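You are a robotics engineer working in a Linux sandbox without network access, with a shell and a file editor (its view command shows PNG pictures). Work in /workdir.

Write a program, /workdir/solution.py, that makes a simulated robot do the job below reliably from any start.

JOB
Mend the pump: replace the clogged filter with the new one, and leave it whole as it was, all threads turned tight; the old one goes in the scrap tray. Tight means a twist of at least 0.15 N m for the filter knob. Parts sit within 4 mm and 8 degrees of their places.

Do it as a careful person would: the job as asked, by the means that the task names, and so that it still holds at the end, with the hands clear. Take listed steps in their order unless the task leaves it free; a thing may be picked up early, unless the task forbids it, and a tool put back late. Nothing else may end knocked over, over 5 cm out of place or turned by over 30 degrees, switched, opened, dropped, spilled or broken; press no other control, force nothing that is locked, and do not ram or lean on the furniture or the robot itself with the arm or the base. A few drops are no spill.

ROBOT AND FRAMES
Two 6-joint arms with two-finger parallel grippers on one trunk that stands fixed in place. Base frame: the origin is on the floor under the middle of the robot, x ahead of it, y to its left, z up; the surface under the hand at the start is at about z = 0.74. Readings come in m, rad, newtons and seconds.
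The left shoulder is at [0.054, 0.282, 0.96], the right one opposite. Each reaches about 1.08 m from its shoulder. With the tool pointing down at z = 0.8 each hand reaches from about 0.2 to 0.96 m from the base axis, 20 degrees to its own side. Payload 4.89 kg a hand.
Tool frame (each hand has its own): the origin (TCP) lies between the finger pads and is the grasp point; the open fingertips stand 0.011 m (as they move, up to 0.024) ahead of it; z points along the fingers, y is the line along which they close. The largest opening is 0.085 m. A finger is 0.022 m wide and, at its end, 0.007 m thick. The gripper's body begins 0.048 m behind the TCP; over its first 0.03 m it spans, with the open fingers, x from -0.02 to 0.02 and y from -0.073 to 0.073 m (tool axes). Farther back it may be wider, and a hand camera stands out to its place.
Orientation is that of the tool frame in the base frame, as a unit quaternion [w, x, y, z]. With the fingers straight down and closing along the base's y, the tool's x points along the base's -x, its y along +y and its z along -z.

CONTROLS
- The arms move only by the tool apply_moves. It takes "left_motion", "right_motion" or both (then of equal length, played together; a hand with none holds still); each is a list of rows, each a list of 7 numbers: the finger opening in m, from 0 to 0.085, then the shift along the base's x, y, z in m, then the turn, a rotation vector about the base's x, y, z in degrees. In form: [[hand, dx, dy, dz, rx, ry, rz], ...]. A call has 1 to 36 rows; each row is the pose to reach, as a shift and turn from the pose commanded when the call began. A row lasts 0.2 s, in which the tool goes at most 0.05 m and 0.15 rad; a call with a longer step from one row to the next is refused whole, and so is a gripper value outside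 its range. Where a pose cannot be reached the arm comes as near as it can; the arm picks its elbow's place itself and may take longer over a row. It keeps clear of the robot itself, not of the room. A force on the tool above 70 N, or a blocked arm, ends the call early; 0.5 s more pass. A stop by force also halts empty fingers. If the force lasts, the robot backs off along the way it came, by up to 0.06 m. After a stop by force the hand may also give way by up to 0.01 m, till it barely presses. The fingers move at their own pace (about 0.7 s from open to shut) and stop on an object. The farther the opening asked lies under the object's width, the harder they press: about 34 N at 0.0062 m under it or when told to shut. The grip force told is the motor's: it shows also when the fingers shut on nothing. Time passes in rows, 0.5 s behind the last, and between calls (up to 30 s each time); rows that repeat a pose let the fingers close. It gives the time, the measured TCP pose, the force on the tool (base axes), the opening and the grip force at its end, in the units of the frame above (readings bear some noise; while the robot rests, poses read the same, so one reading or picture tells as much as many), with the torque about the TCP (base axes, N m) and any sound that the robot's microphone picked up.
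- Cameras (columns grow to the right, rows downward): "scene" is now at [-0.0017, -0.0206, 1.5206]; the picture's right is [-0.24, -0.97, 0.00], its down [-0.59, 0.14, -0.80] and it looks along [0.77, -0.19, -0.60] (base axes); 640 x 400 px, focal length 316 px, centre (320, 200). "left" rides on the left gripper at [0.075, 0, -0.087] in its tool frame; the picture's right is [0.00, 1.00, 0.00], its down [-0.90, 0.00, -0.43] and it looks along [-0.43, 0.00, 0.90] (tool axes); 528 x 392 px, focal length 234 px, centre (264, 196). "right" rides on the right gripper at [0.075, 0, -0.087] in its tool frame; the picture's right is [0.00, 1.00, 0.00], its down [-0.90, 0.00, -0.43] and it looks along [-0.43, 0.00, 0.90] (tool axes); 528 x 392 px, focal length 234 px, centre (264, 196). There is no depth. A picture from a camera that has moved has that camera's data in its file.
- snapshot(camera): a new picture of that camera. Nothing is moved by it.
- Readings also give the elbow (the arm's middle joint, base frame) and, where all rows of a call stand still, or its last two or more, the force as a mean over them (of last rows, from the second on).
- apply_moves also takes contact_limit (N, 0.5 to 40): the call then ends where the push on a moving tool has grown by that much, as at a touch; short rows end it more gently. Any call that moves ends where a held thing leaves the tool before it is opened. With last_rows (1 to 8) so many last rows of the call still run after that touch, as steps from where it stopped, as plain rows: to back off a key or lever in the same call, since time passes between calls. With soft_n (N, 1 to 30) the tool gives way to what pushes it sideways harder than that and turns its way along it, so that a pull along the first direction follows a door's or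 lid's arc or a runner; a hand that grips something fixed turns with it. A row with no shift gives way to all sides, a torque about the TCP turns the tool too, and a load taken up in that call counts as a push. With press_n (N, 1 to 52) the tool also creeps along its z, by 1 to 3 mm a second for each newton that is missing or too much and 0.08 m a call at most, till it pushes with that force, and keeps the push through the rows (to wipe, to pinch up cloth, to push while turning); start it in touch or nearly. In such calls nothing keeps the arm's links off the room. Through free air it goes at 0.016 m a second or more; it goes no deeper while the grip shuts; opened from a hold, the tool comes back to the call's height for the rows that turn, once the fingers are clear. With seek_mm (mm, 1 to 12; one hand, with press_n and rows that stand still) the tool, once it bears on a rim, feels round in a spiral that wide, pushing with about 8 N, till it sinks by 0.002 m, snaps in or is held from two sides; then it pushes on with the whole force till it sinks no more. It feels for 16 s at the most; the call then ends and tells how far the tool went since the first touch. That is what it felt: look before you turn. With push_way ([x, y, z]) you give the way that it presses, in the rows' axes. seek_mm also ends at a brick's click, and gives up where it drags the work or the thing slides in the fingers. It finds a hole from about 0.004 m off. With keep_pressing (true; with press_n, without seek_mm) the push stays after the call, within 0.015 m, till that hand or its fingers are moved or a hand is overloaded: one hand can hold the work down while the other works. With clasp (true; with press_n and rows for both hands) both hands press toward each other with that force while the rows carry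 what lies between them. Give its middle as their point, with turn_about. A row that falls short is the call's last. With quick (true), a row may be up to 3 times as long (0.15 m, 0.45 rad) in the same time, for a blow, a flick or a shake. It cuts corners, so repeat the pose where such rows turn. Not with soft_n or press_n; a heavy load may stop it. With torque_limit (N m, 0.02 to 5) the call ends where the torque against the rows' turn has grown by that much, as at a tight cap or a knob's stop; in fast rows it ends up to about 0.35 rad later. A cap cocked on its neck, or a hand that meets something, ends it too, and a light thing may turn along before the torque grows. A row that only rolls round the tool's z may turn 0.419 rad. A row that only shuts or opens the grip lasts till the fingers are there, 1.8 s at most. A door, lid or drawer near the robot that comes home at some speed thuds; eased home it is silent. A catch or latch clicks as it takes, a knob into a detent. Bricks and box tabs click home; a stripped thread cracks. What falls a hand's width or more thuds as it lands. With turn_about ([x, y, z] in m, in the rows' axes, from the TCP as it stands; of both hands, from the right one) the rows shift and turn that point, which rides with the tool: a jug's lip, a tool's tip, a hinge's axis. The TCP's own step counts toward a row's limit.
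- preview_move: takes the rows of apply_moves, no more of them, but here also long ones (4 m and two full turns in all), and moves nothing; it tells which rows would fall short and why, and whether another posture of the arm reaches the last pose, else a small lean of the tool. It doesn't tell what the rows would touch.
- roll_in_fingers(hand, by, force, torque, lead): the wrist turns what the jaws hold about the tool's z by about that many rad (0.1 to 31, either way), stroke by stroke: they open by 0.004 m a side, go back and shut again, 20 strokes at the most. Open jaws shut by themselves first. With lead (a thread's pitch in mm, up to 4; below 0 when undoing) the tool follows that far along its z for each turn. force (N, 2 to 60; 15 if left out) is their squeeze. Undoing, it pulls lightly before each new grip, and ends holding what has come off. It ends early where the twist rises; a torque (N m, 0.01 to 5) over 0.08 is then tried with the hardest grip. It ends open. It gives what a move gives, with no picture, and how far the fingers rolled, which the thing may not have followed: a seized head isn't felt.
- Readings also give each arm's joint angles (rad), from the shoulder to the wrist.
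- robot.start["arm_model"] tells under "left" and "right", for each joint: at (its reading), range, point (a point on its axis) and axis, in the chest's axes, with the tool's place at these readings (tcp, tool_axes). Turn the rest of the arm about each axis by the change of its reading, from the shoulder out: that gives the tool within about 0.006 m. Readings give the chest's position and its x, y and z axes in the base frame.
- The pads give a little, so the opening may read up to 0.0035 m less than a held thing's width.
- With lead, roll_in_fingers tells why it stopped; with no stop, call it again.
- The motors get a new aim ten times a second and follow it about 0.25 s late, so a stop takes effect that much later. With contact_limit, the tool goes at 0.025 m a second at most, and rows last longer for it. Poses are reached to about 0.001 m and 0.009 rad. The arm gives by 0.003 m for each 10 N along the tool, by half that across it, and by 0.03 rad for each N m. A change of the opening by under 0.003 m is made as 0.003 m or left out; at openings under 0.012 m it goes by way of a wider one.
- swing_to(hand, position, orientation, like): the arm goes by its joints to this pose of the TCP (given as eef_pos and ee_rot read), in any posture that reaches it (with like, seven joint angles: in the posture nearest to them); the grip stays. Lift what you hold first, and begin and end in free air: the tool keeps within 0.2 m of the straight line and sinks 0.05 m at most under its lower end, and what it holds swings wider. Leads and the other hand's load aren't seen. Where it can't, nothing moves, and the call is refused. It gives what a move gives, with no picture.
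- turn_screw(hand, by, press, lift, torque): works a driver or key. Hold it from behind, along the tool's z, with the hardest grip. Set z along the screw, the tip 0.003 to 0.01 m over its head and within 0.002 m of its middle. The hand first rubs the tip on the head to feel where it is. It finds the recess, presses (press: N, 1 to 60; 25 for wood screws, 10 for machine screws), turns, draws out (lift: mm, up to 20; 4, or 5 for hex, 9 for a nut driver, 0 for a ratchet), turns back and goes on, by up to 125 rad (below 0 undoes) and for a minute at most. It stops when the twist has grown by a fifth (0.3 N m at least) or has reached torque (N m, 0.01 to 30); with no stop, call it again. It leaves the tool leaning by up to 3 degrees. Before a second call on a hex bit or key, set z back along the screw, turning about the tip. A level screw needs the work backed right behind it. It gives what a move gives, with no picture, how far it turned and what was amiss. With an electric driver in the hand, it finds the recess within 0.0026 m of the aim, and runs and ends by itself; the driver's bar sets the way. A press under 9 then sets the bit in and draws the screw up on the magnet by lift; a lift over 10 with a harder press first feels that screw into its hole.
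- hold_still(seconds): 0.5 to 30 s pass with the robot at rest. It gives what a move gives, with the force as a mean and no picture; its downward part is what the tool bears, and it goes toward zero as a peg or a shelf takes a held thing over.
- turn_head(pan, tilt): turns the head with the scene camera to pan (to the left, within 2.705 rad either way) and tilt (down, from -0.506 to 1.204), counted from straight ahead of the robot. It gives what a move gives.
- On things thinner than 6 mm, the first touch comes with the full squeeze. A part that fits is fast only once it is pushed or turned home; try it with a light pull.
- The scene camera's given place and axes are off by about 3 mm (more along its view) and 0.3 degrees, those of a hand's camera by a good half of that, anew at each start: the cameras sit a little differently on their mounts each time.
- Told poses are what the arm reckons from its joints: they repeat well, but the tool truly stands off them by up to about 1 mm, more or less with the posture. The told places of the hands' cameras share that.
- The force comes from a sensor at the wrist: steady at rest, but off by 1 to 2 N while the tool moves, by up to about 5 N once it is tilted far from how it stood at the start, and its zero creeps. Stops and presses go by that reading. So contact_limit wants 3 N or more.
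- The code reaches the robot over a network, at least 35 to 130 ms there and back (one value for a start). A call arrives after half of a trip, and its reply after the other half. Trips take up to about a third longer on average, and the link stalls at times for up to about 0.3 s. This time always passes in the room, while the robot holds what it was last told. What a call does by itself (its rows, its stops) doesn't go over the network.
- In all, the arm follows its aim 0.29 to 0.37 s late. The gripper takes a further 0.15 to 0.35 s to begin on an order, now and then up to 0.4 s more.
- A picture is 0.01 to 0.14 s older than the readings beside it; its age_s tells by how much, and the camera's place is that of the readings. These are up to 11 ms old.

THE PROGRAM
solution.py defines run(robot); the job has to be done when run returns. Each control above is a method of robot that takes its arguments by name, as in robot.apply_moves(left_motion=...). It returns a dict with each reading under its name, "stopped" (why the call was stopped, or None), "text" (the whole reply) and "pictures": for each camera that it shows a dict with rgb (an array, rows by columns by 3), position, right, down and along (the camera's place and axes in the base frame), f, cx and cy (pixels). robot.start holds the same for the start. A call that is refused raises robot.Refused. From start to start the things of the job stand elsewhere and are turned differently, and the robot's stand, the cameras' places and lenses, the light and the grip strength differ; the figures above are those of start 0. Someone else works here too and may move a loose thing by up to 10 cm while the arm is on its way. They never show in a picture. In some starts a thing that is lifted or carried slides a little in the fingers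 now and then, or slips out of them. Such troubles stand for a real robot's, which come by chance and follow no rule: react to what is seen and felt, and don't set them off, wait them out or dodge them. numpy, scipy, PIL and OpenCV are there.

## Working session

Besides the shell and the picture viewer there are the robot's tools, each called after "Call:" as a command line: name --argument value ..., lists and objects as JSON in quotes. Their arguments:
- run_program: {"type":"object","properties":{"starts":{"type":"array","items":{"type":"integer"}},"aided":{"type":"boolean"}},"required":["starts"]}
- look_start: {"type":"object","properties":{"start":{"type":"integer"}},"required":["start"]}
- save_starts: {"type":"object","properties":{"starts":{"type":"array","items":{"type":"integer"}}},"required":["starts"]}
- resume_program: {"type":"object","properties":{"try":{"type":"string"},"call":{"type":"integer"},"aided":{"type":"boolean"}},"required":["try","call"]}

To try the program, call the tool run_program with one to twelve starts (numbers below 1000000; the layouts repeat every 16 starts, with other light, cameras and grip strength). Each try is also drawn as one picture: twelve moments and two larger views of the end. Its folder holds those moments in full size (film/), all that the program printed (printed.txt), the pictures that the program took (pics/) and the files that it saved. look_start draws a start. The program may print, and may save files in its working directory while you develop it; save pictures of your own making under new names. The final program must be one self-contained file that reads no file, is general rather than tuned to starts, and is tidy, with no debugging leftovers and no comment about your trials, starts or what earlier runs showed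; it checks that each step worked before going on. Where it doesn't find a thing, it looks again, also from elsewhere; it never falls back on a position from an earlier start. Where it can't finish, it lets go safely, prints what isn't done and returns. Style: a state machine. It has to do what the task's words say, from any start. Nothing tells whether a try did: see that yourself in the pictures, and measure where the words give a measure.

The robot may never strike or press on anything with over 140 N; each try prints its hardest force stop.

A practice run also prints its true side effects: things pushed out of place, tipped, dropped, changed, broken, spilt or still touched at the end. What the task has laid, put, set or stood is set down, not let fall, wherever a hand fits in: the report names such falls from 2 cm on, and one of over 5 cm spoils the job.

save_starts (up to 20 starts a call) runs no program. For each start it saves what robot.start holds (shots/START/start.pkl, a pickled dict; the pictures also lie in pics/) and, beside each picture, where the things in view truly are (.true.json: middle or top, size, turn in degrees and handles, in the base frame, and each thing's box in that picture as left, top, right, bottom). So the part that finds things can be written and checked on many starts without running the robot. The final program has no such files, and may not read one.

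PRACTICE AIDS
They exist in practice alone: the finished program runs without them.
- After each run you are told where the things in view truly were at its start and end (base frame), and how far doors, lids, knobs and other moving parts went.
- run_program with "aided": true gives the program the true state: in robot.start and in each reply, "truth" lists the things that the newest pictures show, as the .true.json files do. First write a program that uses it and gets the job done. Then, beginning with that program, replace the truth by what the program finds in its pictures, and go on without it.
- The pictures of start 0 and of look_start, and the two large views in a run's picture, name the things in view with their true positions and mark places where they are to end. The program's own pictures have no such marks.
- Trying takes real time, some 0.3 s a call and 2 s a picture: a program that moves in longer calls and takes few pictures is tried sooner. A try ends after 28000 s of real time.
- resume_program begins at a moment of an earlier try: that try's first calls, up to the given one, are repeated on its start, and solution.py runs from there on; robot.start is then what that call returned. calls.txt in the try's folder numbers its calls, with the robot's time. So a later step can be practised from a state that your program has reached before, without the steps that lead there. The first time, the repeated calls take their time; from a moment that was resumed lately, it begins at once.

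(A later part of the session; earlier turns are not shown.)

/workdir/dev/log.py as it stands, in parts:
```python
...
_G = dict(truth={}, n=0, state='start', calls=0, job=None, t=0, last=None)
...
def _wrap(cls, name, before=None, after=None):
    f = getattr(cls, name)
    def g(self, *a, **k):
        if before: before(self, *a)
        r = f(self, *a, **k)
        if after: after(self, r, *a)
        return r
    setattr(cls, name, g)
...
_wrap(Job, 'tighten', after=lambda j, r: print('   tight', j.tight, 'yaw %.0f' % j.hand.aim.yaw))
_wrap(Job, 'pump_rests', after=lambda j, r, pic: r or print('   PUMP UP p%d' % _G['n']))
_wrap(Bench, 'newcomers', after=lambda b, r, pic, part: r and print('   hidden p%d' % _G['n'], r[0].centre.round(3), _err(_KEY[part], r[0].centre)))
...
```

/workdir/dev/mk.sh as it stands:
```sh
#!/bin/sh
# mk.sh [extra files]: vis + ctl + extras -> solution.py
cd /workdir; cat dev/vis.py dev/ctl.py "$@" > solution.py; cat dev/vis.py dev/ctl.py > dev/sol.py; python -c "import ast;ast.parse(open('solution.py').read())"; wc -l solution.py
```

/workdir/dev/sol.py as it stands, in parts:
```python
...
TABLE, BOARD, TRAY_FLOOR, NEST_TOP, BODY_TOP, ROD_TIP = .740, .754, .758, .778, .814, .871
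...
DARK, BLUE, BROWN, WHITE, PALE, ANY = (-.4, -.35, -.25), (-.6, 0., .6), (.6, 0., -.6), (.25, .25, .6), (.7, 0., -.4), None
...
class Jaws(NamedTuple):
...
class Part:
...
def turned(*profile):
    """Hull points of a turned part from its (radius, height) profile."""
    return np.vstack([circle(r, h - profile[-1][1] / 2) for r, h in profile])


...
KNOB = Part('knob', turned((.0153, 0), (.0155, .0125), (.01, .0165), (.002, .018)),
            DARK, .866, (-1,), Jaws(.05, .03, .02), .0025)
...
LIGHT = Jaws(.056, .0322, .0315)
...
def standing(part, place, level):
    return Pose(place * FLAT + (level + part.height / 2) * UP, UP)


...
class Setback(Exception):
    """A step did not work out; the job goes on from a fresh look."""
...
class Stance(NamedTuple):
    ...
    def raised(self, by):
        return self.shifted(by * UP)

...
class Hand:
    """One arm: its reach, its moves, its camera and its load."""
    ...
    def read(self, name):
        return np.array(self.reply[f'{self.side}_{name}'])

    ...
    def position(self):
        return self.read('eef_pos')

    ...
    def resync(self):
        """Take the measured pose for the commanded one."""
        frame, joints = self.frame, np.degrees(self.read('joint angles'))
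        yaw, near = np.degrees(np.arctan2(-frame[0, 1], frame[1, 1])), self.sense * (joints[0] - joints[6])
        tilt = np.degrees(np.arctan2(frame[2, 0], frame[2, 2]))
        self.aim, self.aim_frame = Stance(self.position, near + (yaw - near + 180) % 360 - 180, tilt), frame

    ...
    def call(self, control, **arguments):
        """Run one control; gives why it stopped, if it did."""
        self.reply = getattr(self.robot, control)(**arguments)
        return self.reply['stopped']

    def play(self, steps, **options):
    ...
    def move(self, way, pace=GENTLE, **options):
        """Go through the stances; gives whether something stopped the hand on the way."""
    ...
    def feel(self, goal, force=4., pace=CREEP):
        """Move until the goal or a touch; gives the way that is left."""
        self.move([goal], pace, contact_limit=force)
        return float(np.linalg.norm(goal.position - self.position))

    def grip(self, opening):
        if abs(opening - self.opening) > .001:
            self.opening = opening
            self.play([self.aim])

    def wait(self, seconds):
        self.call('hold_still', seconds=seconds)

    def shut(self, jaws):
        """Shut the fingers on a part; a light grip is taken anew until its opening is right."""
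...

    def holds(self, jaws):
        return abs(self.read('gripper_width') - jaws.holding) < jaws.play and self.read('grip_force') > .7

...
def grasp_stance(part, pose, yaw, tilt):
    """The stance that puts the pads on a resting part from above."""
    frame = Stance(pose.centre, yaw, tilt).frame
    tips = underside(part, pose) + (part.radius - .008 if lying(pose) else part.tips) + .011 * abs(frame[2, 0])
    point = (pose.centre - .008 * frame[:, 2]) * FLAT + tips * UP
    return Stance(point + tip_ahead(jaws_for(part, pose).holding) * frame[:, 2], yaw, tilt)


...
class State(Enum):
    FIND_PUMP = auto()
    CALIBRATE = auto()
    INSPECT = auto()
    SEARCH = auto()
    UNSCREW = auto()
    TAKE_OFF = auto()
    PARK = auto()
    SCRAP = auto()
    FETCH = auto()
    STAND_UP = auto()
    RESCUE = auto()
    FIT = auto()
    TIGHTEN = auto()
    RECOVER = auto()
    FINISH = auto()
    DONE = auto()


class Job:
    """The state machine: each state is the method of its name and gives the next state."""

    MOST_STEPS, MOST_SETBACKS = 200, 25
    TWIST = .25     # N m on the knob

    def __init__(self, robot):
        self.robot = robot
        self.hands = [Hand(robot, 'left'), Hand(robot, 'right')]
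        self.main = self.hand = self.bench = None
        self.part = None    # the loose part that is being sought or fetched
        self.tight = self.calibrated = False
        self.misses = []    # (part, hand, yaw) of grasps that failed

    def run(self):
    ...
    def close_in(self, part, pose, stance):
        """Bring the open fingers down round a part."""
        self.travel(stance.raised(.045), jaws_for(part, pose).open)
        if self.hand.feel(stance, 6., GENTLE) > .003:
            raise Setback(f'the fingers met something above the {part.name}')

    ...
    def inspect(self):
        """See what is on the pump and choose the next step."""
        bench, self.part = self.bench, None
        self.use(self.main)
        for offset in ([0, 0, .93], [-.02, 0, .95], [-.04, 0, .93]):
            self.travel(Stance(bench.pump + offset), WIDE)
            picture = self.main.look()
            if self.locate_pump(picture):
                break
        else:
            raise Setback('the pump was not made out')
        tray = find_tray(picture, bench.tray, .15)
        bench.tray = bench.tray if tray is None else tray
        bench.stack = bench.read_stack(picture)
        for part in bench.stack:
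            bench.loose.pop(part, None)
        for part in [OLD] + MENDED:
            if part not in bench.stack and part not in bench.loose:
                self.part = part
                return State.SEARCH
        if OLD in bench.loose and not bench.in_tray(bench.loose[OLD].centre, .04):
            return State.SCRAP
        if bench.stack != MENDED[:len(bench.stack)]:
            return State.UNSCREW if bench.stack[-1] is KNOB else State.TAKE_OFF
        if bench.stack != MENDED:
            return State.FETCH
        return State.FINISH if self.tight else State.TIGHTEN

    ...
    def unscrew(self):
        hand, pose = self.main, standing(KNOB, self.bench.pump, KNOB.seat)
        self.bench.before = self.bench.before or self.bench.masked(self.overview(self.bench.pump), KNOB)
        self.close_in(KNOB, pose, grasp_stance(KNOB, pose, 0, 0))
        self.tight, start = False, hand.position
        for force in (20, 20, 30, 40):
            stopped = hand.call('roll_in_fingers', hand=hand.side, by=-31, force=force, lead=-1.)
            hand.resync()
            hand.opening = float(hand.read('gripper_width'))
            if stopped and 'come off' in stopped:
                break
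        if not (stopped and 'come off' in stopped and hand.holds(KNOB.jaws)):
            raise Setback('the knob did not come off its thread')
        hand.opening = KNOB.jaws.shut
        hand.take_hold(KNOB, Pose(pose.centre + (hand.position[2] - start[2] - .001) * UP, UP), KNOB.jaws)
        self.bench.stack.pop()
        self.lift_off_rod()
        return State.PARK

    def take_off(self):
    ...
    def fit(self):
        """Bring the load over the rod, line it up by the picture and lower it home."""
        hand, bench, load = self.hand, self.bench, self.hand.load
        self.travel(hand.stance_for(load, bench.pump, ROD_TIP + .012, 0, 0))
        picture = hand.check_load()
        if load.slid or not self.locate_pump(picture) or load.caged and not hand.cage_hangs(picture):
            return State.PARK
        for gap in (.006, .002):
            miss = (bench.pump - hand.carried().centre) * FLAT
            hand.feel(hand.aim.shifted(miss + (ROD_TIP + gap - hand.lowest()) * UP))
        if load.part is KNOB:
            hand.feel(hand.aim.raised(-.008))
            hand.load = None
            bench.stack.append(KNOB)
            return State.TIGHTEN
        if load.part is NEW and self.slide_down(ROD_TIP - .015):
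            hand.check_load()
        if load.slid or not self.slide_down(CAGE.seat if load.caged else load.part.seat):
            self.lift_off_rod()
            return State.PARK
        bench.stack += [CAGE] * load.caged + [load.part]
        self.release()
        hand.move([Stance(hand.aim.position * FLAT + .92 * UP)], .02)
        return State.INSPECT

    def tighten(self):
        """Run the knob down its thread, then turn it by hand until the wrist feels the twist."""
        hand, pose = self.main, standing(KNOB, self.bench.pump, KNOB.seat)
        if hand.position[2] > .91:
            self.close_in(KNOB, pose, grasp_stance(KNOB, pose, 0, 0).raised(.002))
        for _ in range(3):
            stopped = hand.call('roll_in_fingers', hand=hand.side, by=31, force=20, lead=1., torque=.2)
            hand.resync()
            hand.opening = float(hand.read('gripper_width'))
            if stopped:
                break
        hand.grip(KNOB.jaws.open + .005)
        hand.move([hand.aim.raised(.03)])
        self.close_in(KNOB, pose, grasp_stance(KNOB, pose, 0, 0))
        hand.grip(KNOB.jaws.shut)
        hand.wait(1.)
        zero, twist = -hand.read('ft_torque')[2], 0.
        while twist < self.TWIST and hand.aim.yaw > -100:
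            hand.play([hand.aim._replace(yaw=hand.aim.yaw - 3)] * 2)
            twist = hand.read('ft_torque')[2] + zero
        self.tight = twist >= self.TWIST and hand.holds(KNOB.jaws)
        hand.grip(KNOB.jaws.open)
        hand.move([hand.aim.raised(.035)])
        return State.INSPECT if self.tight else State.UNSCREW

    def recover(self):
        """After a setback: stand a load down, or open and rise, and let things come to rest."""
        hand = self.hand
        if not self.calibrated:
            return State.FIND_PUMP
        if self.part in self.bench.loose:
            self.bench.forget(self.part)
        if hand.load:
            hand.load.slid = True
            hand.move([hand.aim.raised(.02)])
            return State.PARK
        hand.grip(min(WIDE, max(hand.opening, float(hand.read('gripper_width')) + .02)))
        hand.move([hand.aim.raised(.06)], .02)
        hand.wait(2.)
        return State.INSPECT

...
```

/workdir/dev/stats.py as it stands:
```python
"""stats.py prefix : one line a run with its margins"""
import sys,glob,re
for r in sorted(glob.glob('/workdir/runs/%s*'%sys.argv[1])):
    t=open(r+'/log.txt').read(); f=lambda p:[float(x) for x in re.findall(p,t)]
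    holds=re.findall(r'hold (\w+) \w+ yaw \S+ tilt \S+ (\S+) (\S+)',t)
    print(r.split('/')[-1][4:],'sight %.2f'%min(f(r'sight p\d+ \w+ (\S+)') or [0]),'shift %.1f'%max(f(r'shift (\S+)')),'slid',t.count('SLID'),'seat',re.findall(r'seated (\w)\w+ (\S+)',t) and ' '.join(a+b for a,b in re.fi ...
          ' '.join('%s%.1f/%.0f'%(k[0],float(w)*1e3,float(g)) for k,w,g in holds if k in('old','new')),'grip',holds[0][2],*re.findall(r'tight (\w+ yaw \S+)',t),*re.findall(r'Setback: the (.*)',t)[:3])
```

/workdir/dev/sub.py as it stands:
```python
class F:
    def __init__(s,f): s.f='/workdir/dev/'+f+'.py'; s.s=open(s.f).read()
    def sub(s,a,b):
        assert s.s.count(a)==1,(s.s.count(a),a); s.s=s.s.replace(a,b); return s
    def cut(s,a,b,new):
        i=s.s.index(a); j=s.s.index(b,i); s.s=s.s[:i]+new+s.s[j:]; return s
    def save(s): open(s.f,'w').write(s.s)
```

```bash
cd /workdir/dev && python - <<'E'
from sub import F
f=F('ctl')
f.sub('''    def holds(self, jaws):''','''    def roll(self, **arguments):
        """Turn the knob stroke by stroke; gives why that ended, if it ended early."""
        stopped = self.call('roll_in_fingers', hand=self.side, **arguments)
        self.resync()
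        self.opening = float(self.read('gripper_width'))
        return stopped or ''

    def holds(self, jaws):''')
f.cut('''        for force in (20, 20, 30, 40):''','''        hand.opening = KNOB.jaws.shut''','''        for force in (20, 20, 30, 40):
            ending = hand.roll(by=-31, force=force, lead=-1.)
            if 'come off' in ending or 'nothing' in ending:
                break
        if not ('come off' in ending and hand.holds(KNOB.jaws)):
            raise Setback('the knob did not come off its thread')
''')
f.sub('''            hand.feel(hand.aim.raised(-.008))
            hand.load = None
            bench.stack.append(KNOB)
            return State.TIGHTEN
''','''            return State.START_THREAD
''')
f.sub("    TIGHTEN = auto()\n","    START_THREAD = auto()\n    RUN_DOWN = auto()\n    TIGHTEN = auto()\n")
f.sub("return State.FINISH if self.tight else State.TIGHTEN","return State.FINISH if self.tight else State.RUN_DOWN")
f.cut("    def tighten(self):","    def recover(self):",'''    def start_thread(self):
        """Keep the knob pressed lightly onto the rod through its first turn, so that it stays on when it is let go."""
        hand = self.hand
        hand.feel(hand.aim.raised(-.008))
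        hand.move([hand.aim._replace(yaw=hand.aim.yaw - 120)], press_n=4.)
        hand.resync()
        hand.load, self.run_on = None, 0.
        self.bench.stack.append(KNOB)
        return State.RUN_DOWN

    def run_down(self):
        """Roll the knob down its thread; if it binds long before its seat, it sits askew and has to come off again."""
        hand, pose = self.main, standing(KNOB, self.bench.pump, KNOB.seat)
        if hand.position[2] > .91:
            self.close_in(KNOB, pose, grasp_stance(KNOB, pose, 0, 0).raised(.002))
        for _ in range(3):
            ending = hand.roll(by=31, force=20, lead=1., torque=.2)
            self.run_on += abs(hand.reply['fingers rolled'])
            if ending:
                break
        if 'twist' not in ending:
            raise Setback('the knob did not run down its thread')
        hand.grip(KNOB.jaws.open + .005)
        hand.move([hand.aim.raised(.03)])
        return State.TIGHTEN if self.run_on > self.THREAD / 2 else State.UNSCREW

    def tighten(self):
        """Turn the knob on in small steps until the wrist feels the full twist."""
        hand, pose = self.main, standing(KNOB, self.bench.pump, KNOB.seat)
        self.close_in(KNOB, pose, grasp_stance(KNOB, pose, 0, 0))
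        hand.shut(KNOB.jaws)
        zero, twist = hand.read('ft_torque')[2], 0.
        while twist < self.TWIST and hand.aim.yaw > -100 and hand.holds(KNOB.jaws):
            hand.play([hand.aim._replace(yaw=hand.aim.yaw - 3)] * 2)
            twist = hand.read('ft_torque')[2] - zero
        if twist < self.TWIST:
            raise Setback('the knob did not come tight')
        self.tight = True
        hand.grip(KNOB.jaws.open)
        hand.move([hand.aim.raised(.035)])
        return State.INSPECT

''')
f.sub("    TWIST = .25     # N m on the knob\n","    TWIST = .25     # N m on the knob\n    THREAD = 25.    # rad from the start of its thread to its seat\n")
f.sub("        self.tight = self.calibrated = False\n","        self.tight = self.calibrated = False\n        self.run_on = 0.    # rad that the knob has been rolled down\n")
f.save()
f=F('log')
f.sub("_wrap(Job, 'pump_rests'","_wrap(Job, 'run_down', after=lambda j, r: print('   rolled %.1f' % j.run_on))\n_wrap(Job, 'start_thread', after=lambda j, r: print('   started', j.hand.position, j.hand.read('force')))\n_wrap(Job, 'pump_rests'")
f.save()
E
cd ..; cat > dev/x4.py <<'E'
def go(job):
    hand = job.hand; hand.wait(.5) if 0 else None
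    _feel = Hand.feel
    Hand.feel = lambda *a, **k: 0
    hand.reply = dict(hand.reply, left_eef_pos=[0.8288, 0.0192, 0.8955]); hand.resync()
    job.start_thread(); Hand.feel = _feel
    print(job.run_down(), job.tighten(), job.inspect())
E
python dev/res.py runs/030_start72/051_fit.pkl dev/x4.py
```

```text
1524 solution.py
resume call 155
```

Call:
resume_program --try "030_start72" --call 158 --aided true

```text
start 72: the program ran to its end; ended at 583 s after 14 calls; force stops 0; side effects: none; picture: runs/033_start72/film.png
truly, at the start (base frame, m): new filter middle [0.894, 0.153, 0.771], turned -143.0 degrees; filter cage middle [0.831, 0.02, 0.833], turned -90.0 degrees; filter end plate middle [0.831, 0.02, 0.859], turned -90.0 degrees; filter knob middle [0.831, 0.02, 0.875], turned -90.0 degrees; clogged filter middle [0.831, 0.02, 0.831], turned -90.0 degrees; pump scrap top [0.851, -0.165, 0.758], turned -90.0 degrees; scrap tray middle [0.851, -0.165, 0.765], turned -90.0 degrees; small yellow t-shirt middle [0.949, -0.401, 0.772], its own corners (two of the hem, then the upper outer ends) [[0.87, -0.406, 0.741], [0.942, -0.397, 0.741], [0.998, -0.499, 0.741], [0.894, -0.324, 0.741]], the middle of its top edge [1.033, -0.423, 0.745], 20% lying open
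truly, at the end (base frame, m): new filter middle [0.831, 0.02, 0.831], turned -142.0 degrees; filter cage middle [0.831, 0.019, 0.833], turned -88.0 degrees; filter end plate middle [0.832, 0.02, 0.859], turned -85.0 degrees; filter knob middle [0.831, 0.02, 0.875], turned -101.0 degrees; clogged filter middle [0.853, -0.169, 0.775], turned -85.0 degrees; pump scrap top [0.851, -0.165, 0.758], turned -90.0 degrees; bath water pump middle [0.845, 0.02, 0.812], turned -91.0 degrees; slate service board middle [0.831, 0.02, 0.759], turned -90.0 degrees; pump leaflet middle [1.042, -0.073, 0.873], turned -89.0 degrees; scrap tray middle [0.851, -0.165, 0.765], turned -90.0 degrees
0 setbacks 0 drops; State.TIGHTEN State.INSPECT State.FINISH
```

```bash
cd /workdir && cut -c1-200 runs/033_start72/log.txt; cat > dev/x5.py <<'E'
_call = Hand.call
def _c(self, control, **a):
    r = _call(self, control, **a); print(control[:5], 'asked %.4f' % self.opening, self.read('gripper_width'), self.read('grip_force'), self.position, str(r)[-70:]); return r
def go(job):
    _G['quiet'] = True
    Hand.call = _c
    try: job.take_off()
    except Setback as e: print(e)
E
python dev/res.py runs/030_start65/028_inspect.pkl dev/x5.py
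```

```text
START_THREAD #155 t0 p51 knob
   started [0.8291 0.0197 0.8953] [1.2 1.1 3.6]
RUN_DOWN #156 t449 p51 
   #158 t565 roll_  the twist at the wrist rose to the torque asked  [0.8299, 0.0209, 0.8933] [-0.7, 0.6, -0.5]
   rolled 23.0
TIGHTEN #160 t568 p51 
   tight True yaw -3
inspect p52 ['new', 'cage', 'plate', 'knob'] [0.8296 0.0197] err [-1.4 -0.3  0. ] tilt 0
State.TIGHTEN State.INSPECT State.FINISH
END t583 cpu 0
1525 solution.py
resume call 77
```

Call:
resume_program --try "030_start65" --call 77 --aided true

```text
start 65: the program ran to its end; ended at 292 s after 15 calls; force stops 0; side effects: pump felt old is still touched; picture: runs/034_start65/film.png
truly, at the start (base frame, m): new filter middle [0.816, 0.189, 0.771], turned -90.0 degrees; filter cage middle [0.781, -0.03, 0.833], turned -90.0 degrees; filter end plate middle [0.781, -0.03, 0.859], turned -90.0 degrees; filter knob middle [0.781, -0.03, 0.875], turned -90.0 degrees; clogged filter middle [0.781, -0.03, 0.831], turned -90.0 degrees; pump scrap top [0.801, -0.215, 0.758], turned -90.0 degrees; scrap tray middle [0.801, -0.215, 0.765], turned -90.0 degrees
truly, at the end (base frame, m): new filter middle [0.816, 0.189, 0.771], turned -90.0 degrees; filter cage middle [0.631, -0.119, 0.759], turned -89.0 degrees; filter end plate middle [0.631, 0.06, 0.747], turned -89.0 degrees; filter knob middle [0.629, -0.03, 0.749], turned -90.0 degrees; clogged filter middle [0.78, -0.03, 0.897], turned -89.0 degrees; pump scrap top [0.801, -0.215, 0.758], turned -90.0 degrees; bath water pump middle [0.795, -0.03, 0.812], turned -89.0 degrees; slate service board middle [0.781, -0.03, 0.759], turned -90.0 degrees; pump leaflet middle [0.991, -0.03, 0.873], turned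 -90.0 degrees; scrap tray middle [0.801, -0.215, 0.765], turned -90.0 degrees
0 setbacks 0 drops;    load p34 shift 0.9   err [ 0.1 -0.   0.3] tilt 0
```

```bash
cd /workdir && cut -c1-200 runs/034_start65/log.txt
```

```text
TAKE_OFF #77 t0 p28 
apply asked 0.0560 0.0561 0.0 [ 0.7804 -0.0292  0.8941] None
apply asked 0.0560 0.0561 0.1 [ 0.7805 -0.0294  0.8497] None
apply asked 0.0315 0.0351 13.0 [ 0.7805 -0.0297  0.8493] e held thing left the tool; the commanded pose is now the measured one
hold_ asked 0.0315 0.0315 7.8 [ 0.7805 -0.0298  0.8501] None
   hold old right yaw -0 tilt -0 0.0315 7.8 [ -0.1284  -0.1874 -19.0986] err [-0.6  0.1  0. ] tilt 0
apply asked 0.0315 0.0315 7.5 [ 0.78   -0.0298  0.8642] None
   load p30 shift 0.2   err [-0.1  0.1  0.1] tilt 0
apply asked 0.0315 0.0315 7.4 [ 0.7804 -0.0297  0.8795] None
   load p31 shift 0.7   err [0.3 0.2 0.4] tilt 0
apply asked 0.0315 0.0315 7.9 [ 0.78   -0.03    0.8942] None
   load p32 shift 0.8   err [-0.1 -0.1  0.1] tilt 0
apply asked 0.0315 0.0315 7.9 [ 0.7802 -0.0297  0.9096] None
   load p33 shift 0.8   err [ 0.1  0.2 -0.5] tilt 0
apply asked 0.0315 0.0315 7.7 [ 0.7802 -0.0299  0.9164] None
   load p34 shift 0.9   err [ 0.1 -0.   0.3] tilt 0
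END t292 cpu 0
```

```bash
cd /workdir/dev && python - <<'E'
from sub import F
f=F('vis')
f.cut("# Felt is soft","LABEL = ",'''# Felt is soft: only a light grip leaves its bore wide enough for the rod.
OLD = Part('clogged filter', turned((.019, 0), (.019, .034)), ANY, BODY_TOP, (1, -1), Jaws(.056, .0325, .0315), .012)
NEW = replace(OLD, name='new filter', tint=WHITE, jaws=Jaws(.056, .0322, .0315))
''')
f.save()
f=F('ctl')
f.sub("jaws is not LIGHT","jaws is not NEW.jaws")
f.sub("a light grip is taken anew until its opening is right.","the grip on the new filter is taken anew until its opening is just right.")
f.save()
E
cd ..; dev/mk.sh dev/log.py; sed -i "s/\*re.findall(r'tight/*re.findall(r'rolled (\\\\S+)',t),*re.findall(r'tight/" dev/stats.py
```

```text
1500 solution.py
```

Call:
run_program --starts '[73,74,75,76,77,78,79,80,81,82,83,84]' --aided true

```text
start 73: the program ran to its end; ended at 648 s after 209 calls; force stops 0; side effects: none; picture: runs/035_start73/film.png
truly, at the start (base frame, m): new filter middle [0.819, 0.04, 0.771], turned 85.0 degrees; filter cage middle [0.781, -0.03, 0.833], turned -90.0 degrees; filter end plate middle [0.781, -0.03, 0.859], turned -90.0 degrees; filter knob middle [0.781, -0.03, 0.875], turned -90.0 degrees; clogged filter middle [0.781, -0.03, 0.831], turned -90.0 degrees; pump scrap top [0.801, -0.215, 0.758], turned -90.0 degrees; scrap tray middle [0.801, -0.215, 0.765], turned -90.0 degrees; bath water pump middle [0.795, -0.03, 0.812], turned -90.0 degrees
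truly, at the end (base frame, m): new filter middle [0.78, -0.03, 0.831], turned -167.0 degrees; filter cage middle [0.781, -0.031, 0.833], turned -93.0 degrees; filter end plate middle [0.781, -0.03, 0.859], turned -89.0 degrees; filter knob middle [0.781, -0.03, 0.875], turned -97.0 degrees; clogged filter middle [0.803, -0.215, 0.775], turned -89.0 degrees; pump scrap top [0.801, -0.215, 0.758], turned -90.0 degrees
0 setbacks 0 drops; The pump is mended and the clogged filter is in the scrap tr

start 74: the program ran to its end; ended at 589 s after 189 calls; force stops 0; side effects: none; picture: runs/035_start74/film.png
truly, at the start (base frame, m): new filter middle [0.805, 0.042, 0.771], turned -112.0 degrees; filter cage middle [0.731, -0.03, 0.833], turned -90.0 degrees; filter end plate middle [0.731, -0.03, 0.859], turned -90.0 degrees; filter knob middle [0.731, -0.03, 0.875], turned -90.0 degrees; clogged filter middle [0.731, -0.03, 0.831], turned -90.0 degrees; pump scrap top [0.751, -0.215, 0.758], turned -90.0 degrees; scrap tray middle [0.751, -0.215, 0.765], turned -90.0 degrees; bath water pump middle [0.745, -0.03, 0.812], turned -90.0 degrees; slate service board middle [0.731, -0.03, 0.759], turned -90.0 degrees
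truly, at the end (base frame, m): new filter middle [0.731, -0.03, 0.831], turned -27.0 degrees; filter cage middle [0.73, -0.031, 0.833], turned -87.0 degrees; filter end plate middle [0.731, -0.03, 0.859], turned -82.0 degrees; filter knob middle [0.731, -0.03, 0.875], turned -99.0 degrees; clogged filter middle [0.754, -0.218, 0.775], turned -89.0 degrees; pump scrap top [0.751, -0.215, 0.758], turned -90.0 degrees
0 setbacks 0 drops; The pump is mended and the clogged filter is in the scrap tr

start 75: the program ran to its end; ended at 522 s after 152 calls; force stops 0; side effects: none; picture: runs/035_start75/film.png
truly, at the start (base frame, m): new filter middle [0.852, 0.291, 0.771], turned -99.0 degrees; filter cage middle [0.781, 0.12, 0.833], turned -90.0 degrees; filter end plate middle [0.781, 0.12, 0.859], turned -90.0 degrees; filter knob middle [0.781, 0.12, 0.875], turned -90.0 degrees; clogged filter middle [0.781, 0.12, 0.831], turned -90.0 degrees; pump scrap top [0.801, -0.065, 0.758], turned -90.0 degrees; scrap tray middle [0.801, -0.065, 0.765], turned -90.0 degrees; bath water pump middle [0.795, 0.12, 0.812], turned -90.0 degrees; slate service board middle [0.781, 0.12, 0.759], turned -90.0 degrees
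truly, at the end (base frame, m): new filter middle [0.782, 0.119, 0.831], turned -103.0 degrees; filter cage middle [0.781, 0.119, 0.833], turned -91.0 degrees; filter end plate middle [0.782, 0.119, 0.859], turned -91.0 degrees; filter knob middle [0.781, 0.12, 0.875], turned -98.0 degrees; clogged filter middle [0.806, -0.068, 0.775], turned -89.0 degrees; pump scrap top [0.801, -0.065, 0.758], turned -90.0 degrees
0 setbacks 0 drops; The pump is mended and the clogged filter is in the scrap tr

start 76: the program ran to its end; ended at 656 s after 218 calls; force stops 0; side effects: none; picture: runs/035_start76/film.png
truly, at the start (base frame, m): new filter middle [0.858, 0.143, 0.771], turned -100.0 degrees; filter cage middle [0.781, 0.02, 0.833], turned -90.0 degrees; filter end plate middle [0.781, 0.02, 0.859], turned -90.0 degrees; filter knob middle [0.781, 0.02, 0.875], turned -90.0 degrees; clogged filter middle [0.781, 0.02, 0.831], turned -90.0 degrees; pump scrap top [0.801, -0.165, 0.758], turned -90.0 degrees; small yellow t-shirt middle [0.899, -0.401, 0.772], its own corners (two of the hem, then the upper outer ends) [[0.82, -0.406, 0.741], [0.892, -0.397, 0.741], [0.948, -0.499, 0.741], [0.844, -0.324, 0.741]], the middle of its top edge [0.983, -0.423, 0.745], 20% lying open; scrap tray middle [0.801, -0.165, 0.765], turned -90.0 degrees
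truly, at the end (base frame, m): new filter middle [0.78, 0.019, 0.831], turned -104.0 degrees; filter cage middle [0.78, 0.02, 0.833], turned -91.0 degrees; filter end plate middle [0.78, 0.02, 0.859], turned -92.0 degrees; filter knob middle [0.781, 0.02, 0.875], turned -102.0 degrees; clogged filter middle [0.804, -0.168, 0.775], turned -83.0 degrees; pump scrap top [0.801, -0.165, 0.758], turned -90.0 degrees
0 setbacks 0 drops; The pump is mended and the clogged filter is in the scrap tr

start 77: the program ran to its end; ended at 643 s after 210 calls; force stops 0; side effects: none; picture: runs/035_start77/film.png
truly, at the start (base frame, m): new filter middle [0.838, 0.16, 0.771], turned -4.0 degrees; filter cage middle [0.781, -0.03, 0.833], turned -90.0 degrees; filter end plate middle [0.781, -0.03, 0.859], turned -90.0 degrees; filter knob middle [0.781, -0.03, 0.875], turned -90.0 degrees; clogged filter middle [0.781, -0.03, 0.831], turned -90.0 degrees; pump scrap top [0.801, -0.215, 0.758], turned -90.0 degrees; scrap tray middle [0.801, -0.215, 0.765], turned -90.0 degrees; bath water pump middle [0.795, -0.03, 0.812], turned -90.0 degrees; slate service board middle [0.781, -0.03, 0.759], turned -90.0 degrees
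truly, at the end (base frame, m): new filter middle [0.78, -0.03, 0.831], turned -5.0 degrees; filter cage middle [0.781, -0.03, 0.833], turned -91.0 degrees; filter end plate middle [0.781, -0.03, 0.859], turned -89.0 degrees; filter knob middle [0.781, -0.03, 0.875], turned -98.0 degrees; clogged filter middle [0.804, -0.218, 0.775], turned -89.0 degrees; pump scrap top [0.801, -0.215, 0.758], turned -90.0 degrees
0 setbacks 0 drops; The pump is mended and the clogged filter is in the scrap tr

start 78: the program ran to its end; ended at 588 s after 189 calls; force stops 0; side effects: none; picture: runs/035_start78/film.png
truly, at the start (base frame, m): new filter middle [0.874, -0.121, 0.771], turned 125.0 degrees; filter cage middle [0.831, -0.03, 0.833], turned -90.0 degrees; filter end plate middle [0.831, -0.03, 0.859], turned -90.0 degrees; filter knob middle [0.831, -0.03, 0.875], turned -90.0 degrees; clogged filter middle [0.831, -0.03, 0.831], turned -90.0 degrees; pump scrap top [0.851, -0.215, 0.758], turned -90.0 degrees; bath water pump middle [0.845, -0.03, 0.812], turned -90.0 degrees; scrap tray middle [0.851, -0.215, 0.765], turned -90.0 degrees
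truly, at the end (base frame, m): new filter middle [0.83, -0.03, 0.831], turned -130.0 degrees; filter cage middle [0.83, -0.031, 0.833], turned -90.0 degrees; filter end plate middle [0.831, -0.03, 0.859], turned -89.0 degrees; filter knob middle [0.831, -0.03, 0.875], turned -95.0 degrees; clogged filter middle [0.855, -0.217, 0.775], turned -89.0 degrees; pump scrap top [0.851, -0.215, 0.758], turned -90.0 degrees
0 setbacks 0 drops; The pump is mended and the clogged filter is in the scrap tr

start 79: the program ran to its end; ended at 639 s after 208 calls; force stops 0; side effects: none; picture: runs/035_start79/film.png
truly, at the start (base frame, m): new filter middle [0.743, 0.13, 0.771], turned 152.0 degrees; filter cage middle [0.731, 0.02, 0.833], turned -90.0 degrees; filter end plate middle [0.731, 0.02, 0.859], turned -90.0 degrees; filter knob middle [0.731, 0.02, 0.875], turned -90.0 degrees; clogged filter middle [0.731, 0.02, 0.831], turned -90.0 degrees; pump scrap top [0.751, -0.165, 0.758], turned -90.0 degrees; bath water pump middle [0.745, 0.02, 0.812], turned -90.0 degrees; slate service board middle [0.731, 0.02, 0.759], turned -90.0 degrees; pump leaflet middle [0.94, 0.038, 0.873], turned -90.0 degrees
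truly, at the end (base frame, m): new filter middle [0.732, 0.02, 0.831], turned 119.0 degrees; filter cage middle [0.731, 0.02, 0.833], turned -91.0 degrees; filter end plate middle [0.731, 0.02, 0.859], turned -91.0 degrees; filter knob middle [0.731, 0.02, 0.875], turned -105.0 degrees; clogged filter middle [0.753, -0.168, 0.775], turned -88.0 degrees; pump scrap top [0.751, -0.165, 0.758], turned -90.0 degrees
0 setbacks 0 drops; The pump is mended and the clogged filter is in the scrap tr

start 80: the program ran to its end; ended at 648 s after 218 calls; force stops 0; side effects: none; picture: runs/035_start80/film.png
truly, at the start (base frame, m): new filter middle [0.799, 0.189, 0.771], turned 55.0 degrees; filter cage middle [0.781, -0.03, 0.833], turned -90.0 degrees; filter end plate middle [0.781, -0.03, 0.859], turned -90.0 degrees; filter knob middle [0.781, -0.03, 0.875], turned -90.0 degrees; clogged filter middle [0.781, -0.03, 0.831], turned -90.0 degrees; pump scrap top [0.801, -0.215, 0.758], turned -90.0 degrees
truly, at the end (base frame, m): new filter middle [0.782, -0.031, 0.831], turned 57.0 degrees; filter cage middle [0.782, -0.03, 0.833], turned -90.0 degrees; filter end plate middle [0.781, -0.031, 0.859], turned -90.0 degrees; filter knob middle [0.781, -0.03, 0.875], turned -127.0 degrees; clogged filter middle [0.806, -0.215, 0.775], turned -89.0 degrees; pump scrap top [0.801, -0.215, 0.758], turned -90.0 degrees
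2 setbacks 0 drops; The pump is mended and the clogged filter is in the scrap tr

start 81: the program ran to its end; ended at 653 s after 208 calls; force stops 0; side effects: none; picture: runs/035_start81/film.png
truly, at the start (base frame, m): new filter middle [0.816, 0.189, 0.771], turned -90.0 degrees; filter cage middle [0.781, -0.03, 0.833], turned -90.0 degrees; filter end plate middle [0.781, -0.03, 0.859], turned -90.0 degrees; filter knob middle [0.781, -0.03, 0.875], turned -90.0 degrees; pump scrap top [0.801, -0.215, 0.758], turned -90.0 degrees; scrap tray middle [0.801, -0.215, 0.765], turned -90.0 degrees; bath water pump middle [0.795, -0.03, 0.812], turned -90.0 degrees; slate service board middle [0.781, -0.03, 0.759], turned -90.0 degrees
truly, at the end (base frame, m): new filter middle [0.781, -0.03, 0.831], turned -92.0 degrees; filter cage middle [0.782, -0.03, 0.833], turned -91.0 degrees; filter end plate middle [0.78, -0.03, 0.859], turned -93.0 degrees; filter knob middle [0.781, -0.03, 0.875], turned -101.0 degrees; clogged filter middle [0.805, -0.215, 0.775], turned -89.0 degrees; pump scrap top [0.801, -0.215, 0.758], turned -90.0 degrees
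0 setbacks 0 drops; The pump is mended and the clogged filter is in the scrap tr

start 82: the program ran to its end; ended at 567 s after 170 calls; force stops 0; side effects: none; picture: runs/035_start82/film.png
truly, at the start (base frame, m): new filter middle [0.784, 0.14, 0.771], turned -61.0 degrees; filter cage middle [0.731, -0.03, 0.833], turned -90.0 degrees; filter end plate middle [0.731, -0.03, 0.859], turned -90.0 degrees; filter knob middle [0.731, -0.03, 0.875], turned -90.0 degrees; clogged filter middle [0.731, -0.03, 0.831], turned -90.0 degrees; pump scrap top [0.751, -0.215, 0.758], turned -90.0 degrees; scrap tray middle [0.751, -0.215, 0.765], turned -90.0 degrees; bath water pump middle [0.745, -0.03, 0.812], turned -90.0 degrees
truly, at the end (base frame, m): new filter middle [0.731, -0.031, 0.831], turned -67.0 degrees; filter cage middle [0.73, -0.031, 0.833], turned -91.0 degrees; filter end plate middle [0.73, -0.031, 0.859], turned -90.0 degrees; filter knob middle [0.731, -0.03, 0.875], turned -97.0 degrees; clogged filter middle [0.754, -0.217, 0.775], turned -89.0 degrees; pump scrap top [0.751, -0.215, 0.758], turned -90.0 degrees
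0 setbacks 0 drops; The pump is mended and the clogged filter is in the scrap tr

start 83: the program ran to its end; ended at 627 s after 209 calls; force stops 0; side effects: none; picture: runs/035_start83/film.png
truly, at the start (base frame, m): new filter middle [0.896, 0.093, 0.771], turned 16.0 degrees; filter cage middle [0.831, -0.03, 0.833], turned -90.0 degrees; filter end plate middle [0.831, -0.03, 0.859], turned -90.0 degrees; filter knob middle [0.831, -0.03, 0.875], turned -90.0 degrees; clogged filter middle [0.831, -0.03, 0.831], turned -90.0 degrees; pump scrap top [0.851, -0.215, 0.758], turned -90.0 degrees; scrap tray middle [0.851, -0.215, 0.765], turned -90.0 degrees
truly, at the end (base frame, m): new filter middle [0.832, -0.031, 0.831], turned 20.0 degrees; filter cage middle [0.831, -0.03, 0.833], turned -91.0 degrees; filter end plate middle [0.831, -0.031, 0.859], turned -91.0 degrees; filter knob middle [0.831, -0.03, 0.875], turned -120.0 degrees; clogged filter middle [0.855, -0.219, 0.775], turned -90.0 degrees; pump scrap top [0.851, -0.216, 0.758], turned -90.0 degrees
0 setbacks 0 drops; The pump is mended and the clogged filter is in the scrap tr

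start 84: the program ran to its end; ended at 761 s after 269 calls; force stops 0; side effects: none; picture: runs/035_start84/film.png
truly, at the start (base frame, m): new filter middle [0.837, 0.256, 0.771], turned -136.0 degrees; filter cage middle [0.781, 0.07, 0.833], turned -90.0 degrees; filter end plate middle [0.781, 0.07, 0.859], turned -90.0 degrees; filter knob middle [0.781, 0.07, 0.875], turned -90.0 degrees; clogged filter middle [0.781, 0.07, 0.831], turned -90.0 degrees; pump scrap top [0.801, -0.115, 0.758], turned -90.0 degrees; scrap tray middle [0.801, -0.115, 0.765], turned -90.0 degrees; bath water pump middle [0.795, 0.07, 0.812], turned -90.0 degrees; slate service board middle [0.781, 0.07, 0.759], turned -90.0 degrees; small yellow t-shirt middle [0.899, -0.351, 0.772], its own corners (two of the hem, then the upper outer ends) [[0.82, -0.356, 0.741], [0.892, -0.347, 0.741], [0.948, -0.449, 0.741], [0.844, -0.274, 0.741]], the middle of its top edge [0.983, -0.373, 0.745], 20% lying open
truly, at the end (base frame, m): new filter middle [0.782, 0.07, 0.831], turned 170.0 degrees; filter cage middle [0.782, 0.07, 0.833], turned -87.0 degrees; filter end plate middle [0.782, 0.07, 0.859], turned -92.0 degrees; filter knob middle [0.781, 0.07, 0.875], turned -161.0 degrees; clogged filter middle [0.807, -0.117, 0.775], turned -83.0 degrees; pump scrap top [0.801, -0.115, 0.758], turned -90.0 degrees
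3 setbacks 0 drops; The pump is mended and the clogged filter is in the scrap tr
```

```bash
cd /workdir; python dev/stats.py 035
```

```text
start73 sight 0.86 shift 1.1 slid 0 seat T-2.5 T-0.3 T-0.3 T-0.3 o33.1/5 n32.4/4 n32.4/4 grip 35.9 23.0 True yaw -3
start74 sight 0.93 shift 1.4 slid 0 seat T-2.8 T-0.5 T0.0 T-0.2 o33.1/5 n31.9/2 grip 37.5 23.0 True yaw -3
start75 sight 0.94 shift 0.6 slid 0 seat T-3.6 T-0.3 T0.2 o33.5/4 n32.4/4 grip 35.6 23.1 True yaw -6
start76 sight 0.76 shift 2.2 slid 0 seat T-3.3 T-1.3 T-0.3 T0.0 o32.3/6 o32.3/5 n32.1/3 grip 56.6 22.9 True yaw -3
start77 sight 0.96 shift 1.4 slid 0 seat T-2.8 T-0.2 T0.0 T-0.3 o32.0/7 n32.4/4 n32.4/4 grip 45.1 23.0 True yaw -3
start78 sight 0.78 shift 1.1 slid 0 seat T-2.9 T-0.2 T-0.0 T-0.2 o33.2/5 n32.8/3 grip 28.6 23.0 True yaw -3
start79 sight 0.84 shift 1.2 slid 0 seat T-3.1 T-0.5 T-0.2 T-0.4 o32.5/5 o32.9/5 n31.9/3 grip 50.3 22.9 True yaw -3
start80 sight 0.64 shift 0.7 slid 1 seat T-3.3 T-0.6 T-0.2 o32.4/6 o33.1/4 n32.4/3 n32.4/2 grip 28.4 23.0 True yaw -9 clogged filter slipped out of the fingers knob slipped out of the fingers
start81 sight 0.98 shift 1.5 slid 0 seat T-3.5 T-0.1 T-0.2 T-0.2 o33.5/7 n32.5/4 n31.5/4 grip 41.8 23.0 True yaw -6
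start82 sight 0.96 shift 1.2 slid 0 seat T-2.6 T-0.9 T-0.3 o33.1/5 n31.9/2 n31.9/2 grip 36.6 23.1 True yaw -3
start83 sight 0.94 shift 1.8 slid 0 seat T-2.6 T-1.0 T-0.1 T-0.2 o32.7/5 n31.9/3 n31.9/3 grip 43.9 23.0 True yaw -3
start84 sight 0.72 shift 6.3 slid 1 seat T-2.8 T-1.0 T-0.1 T-0.0 o33.1/4 o32.9/5 n32.9/4 n32.4/3 n31.9/2 grip 34.4 23.7 True yaw -3 fingers did not get the clogged filter fingers did not get the clogged filter new filter slipped out of the fingers
```

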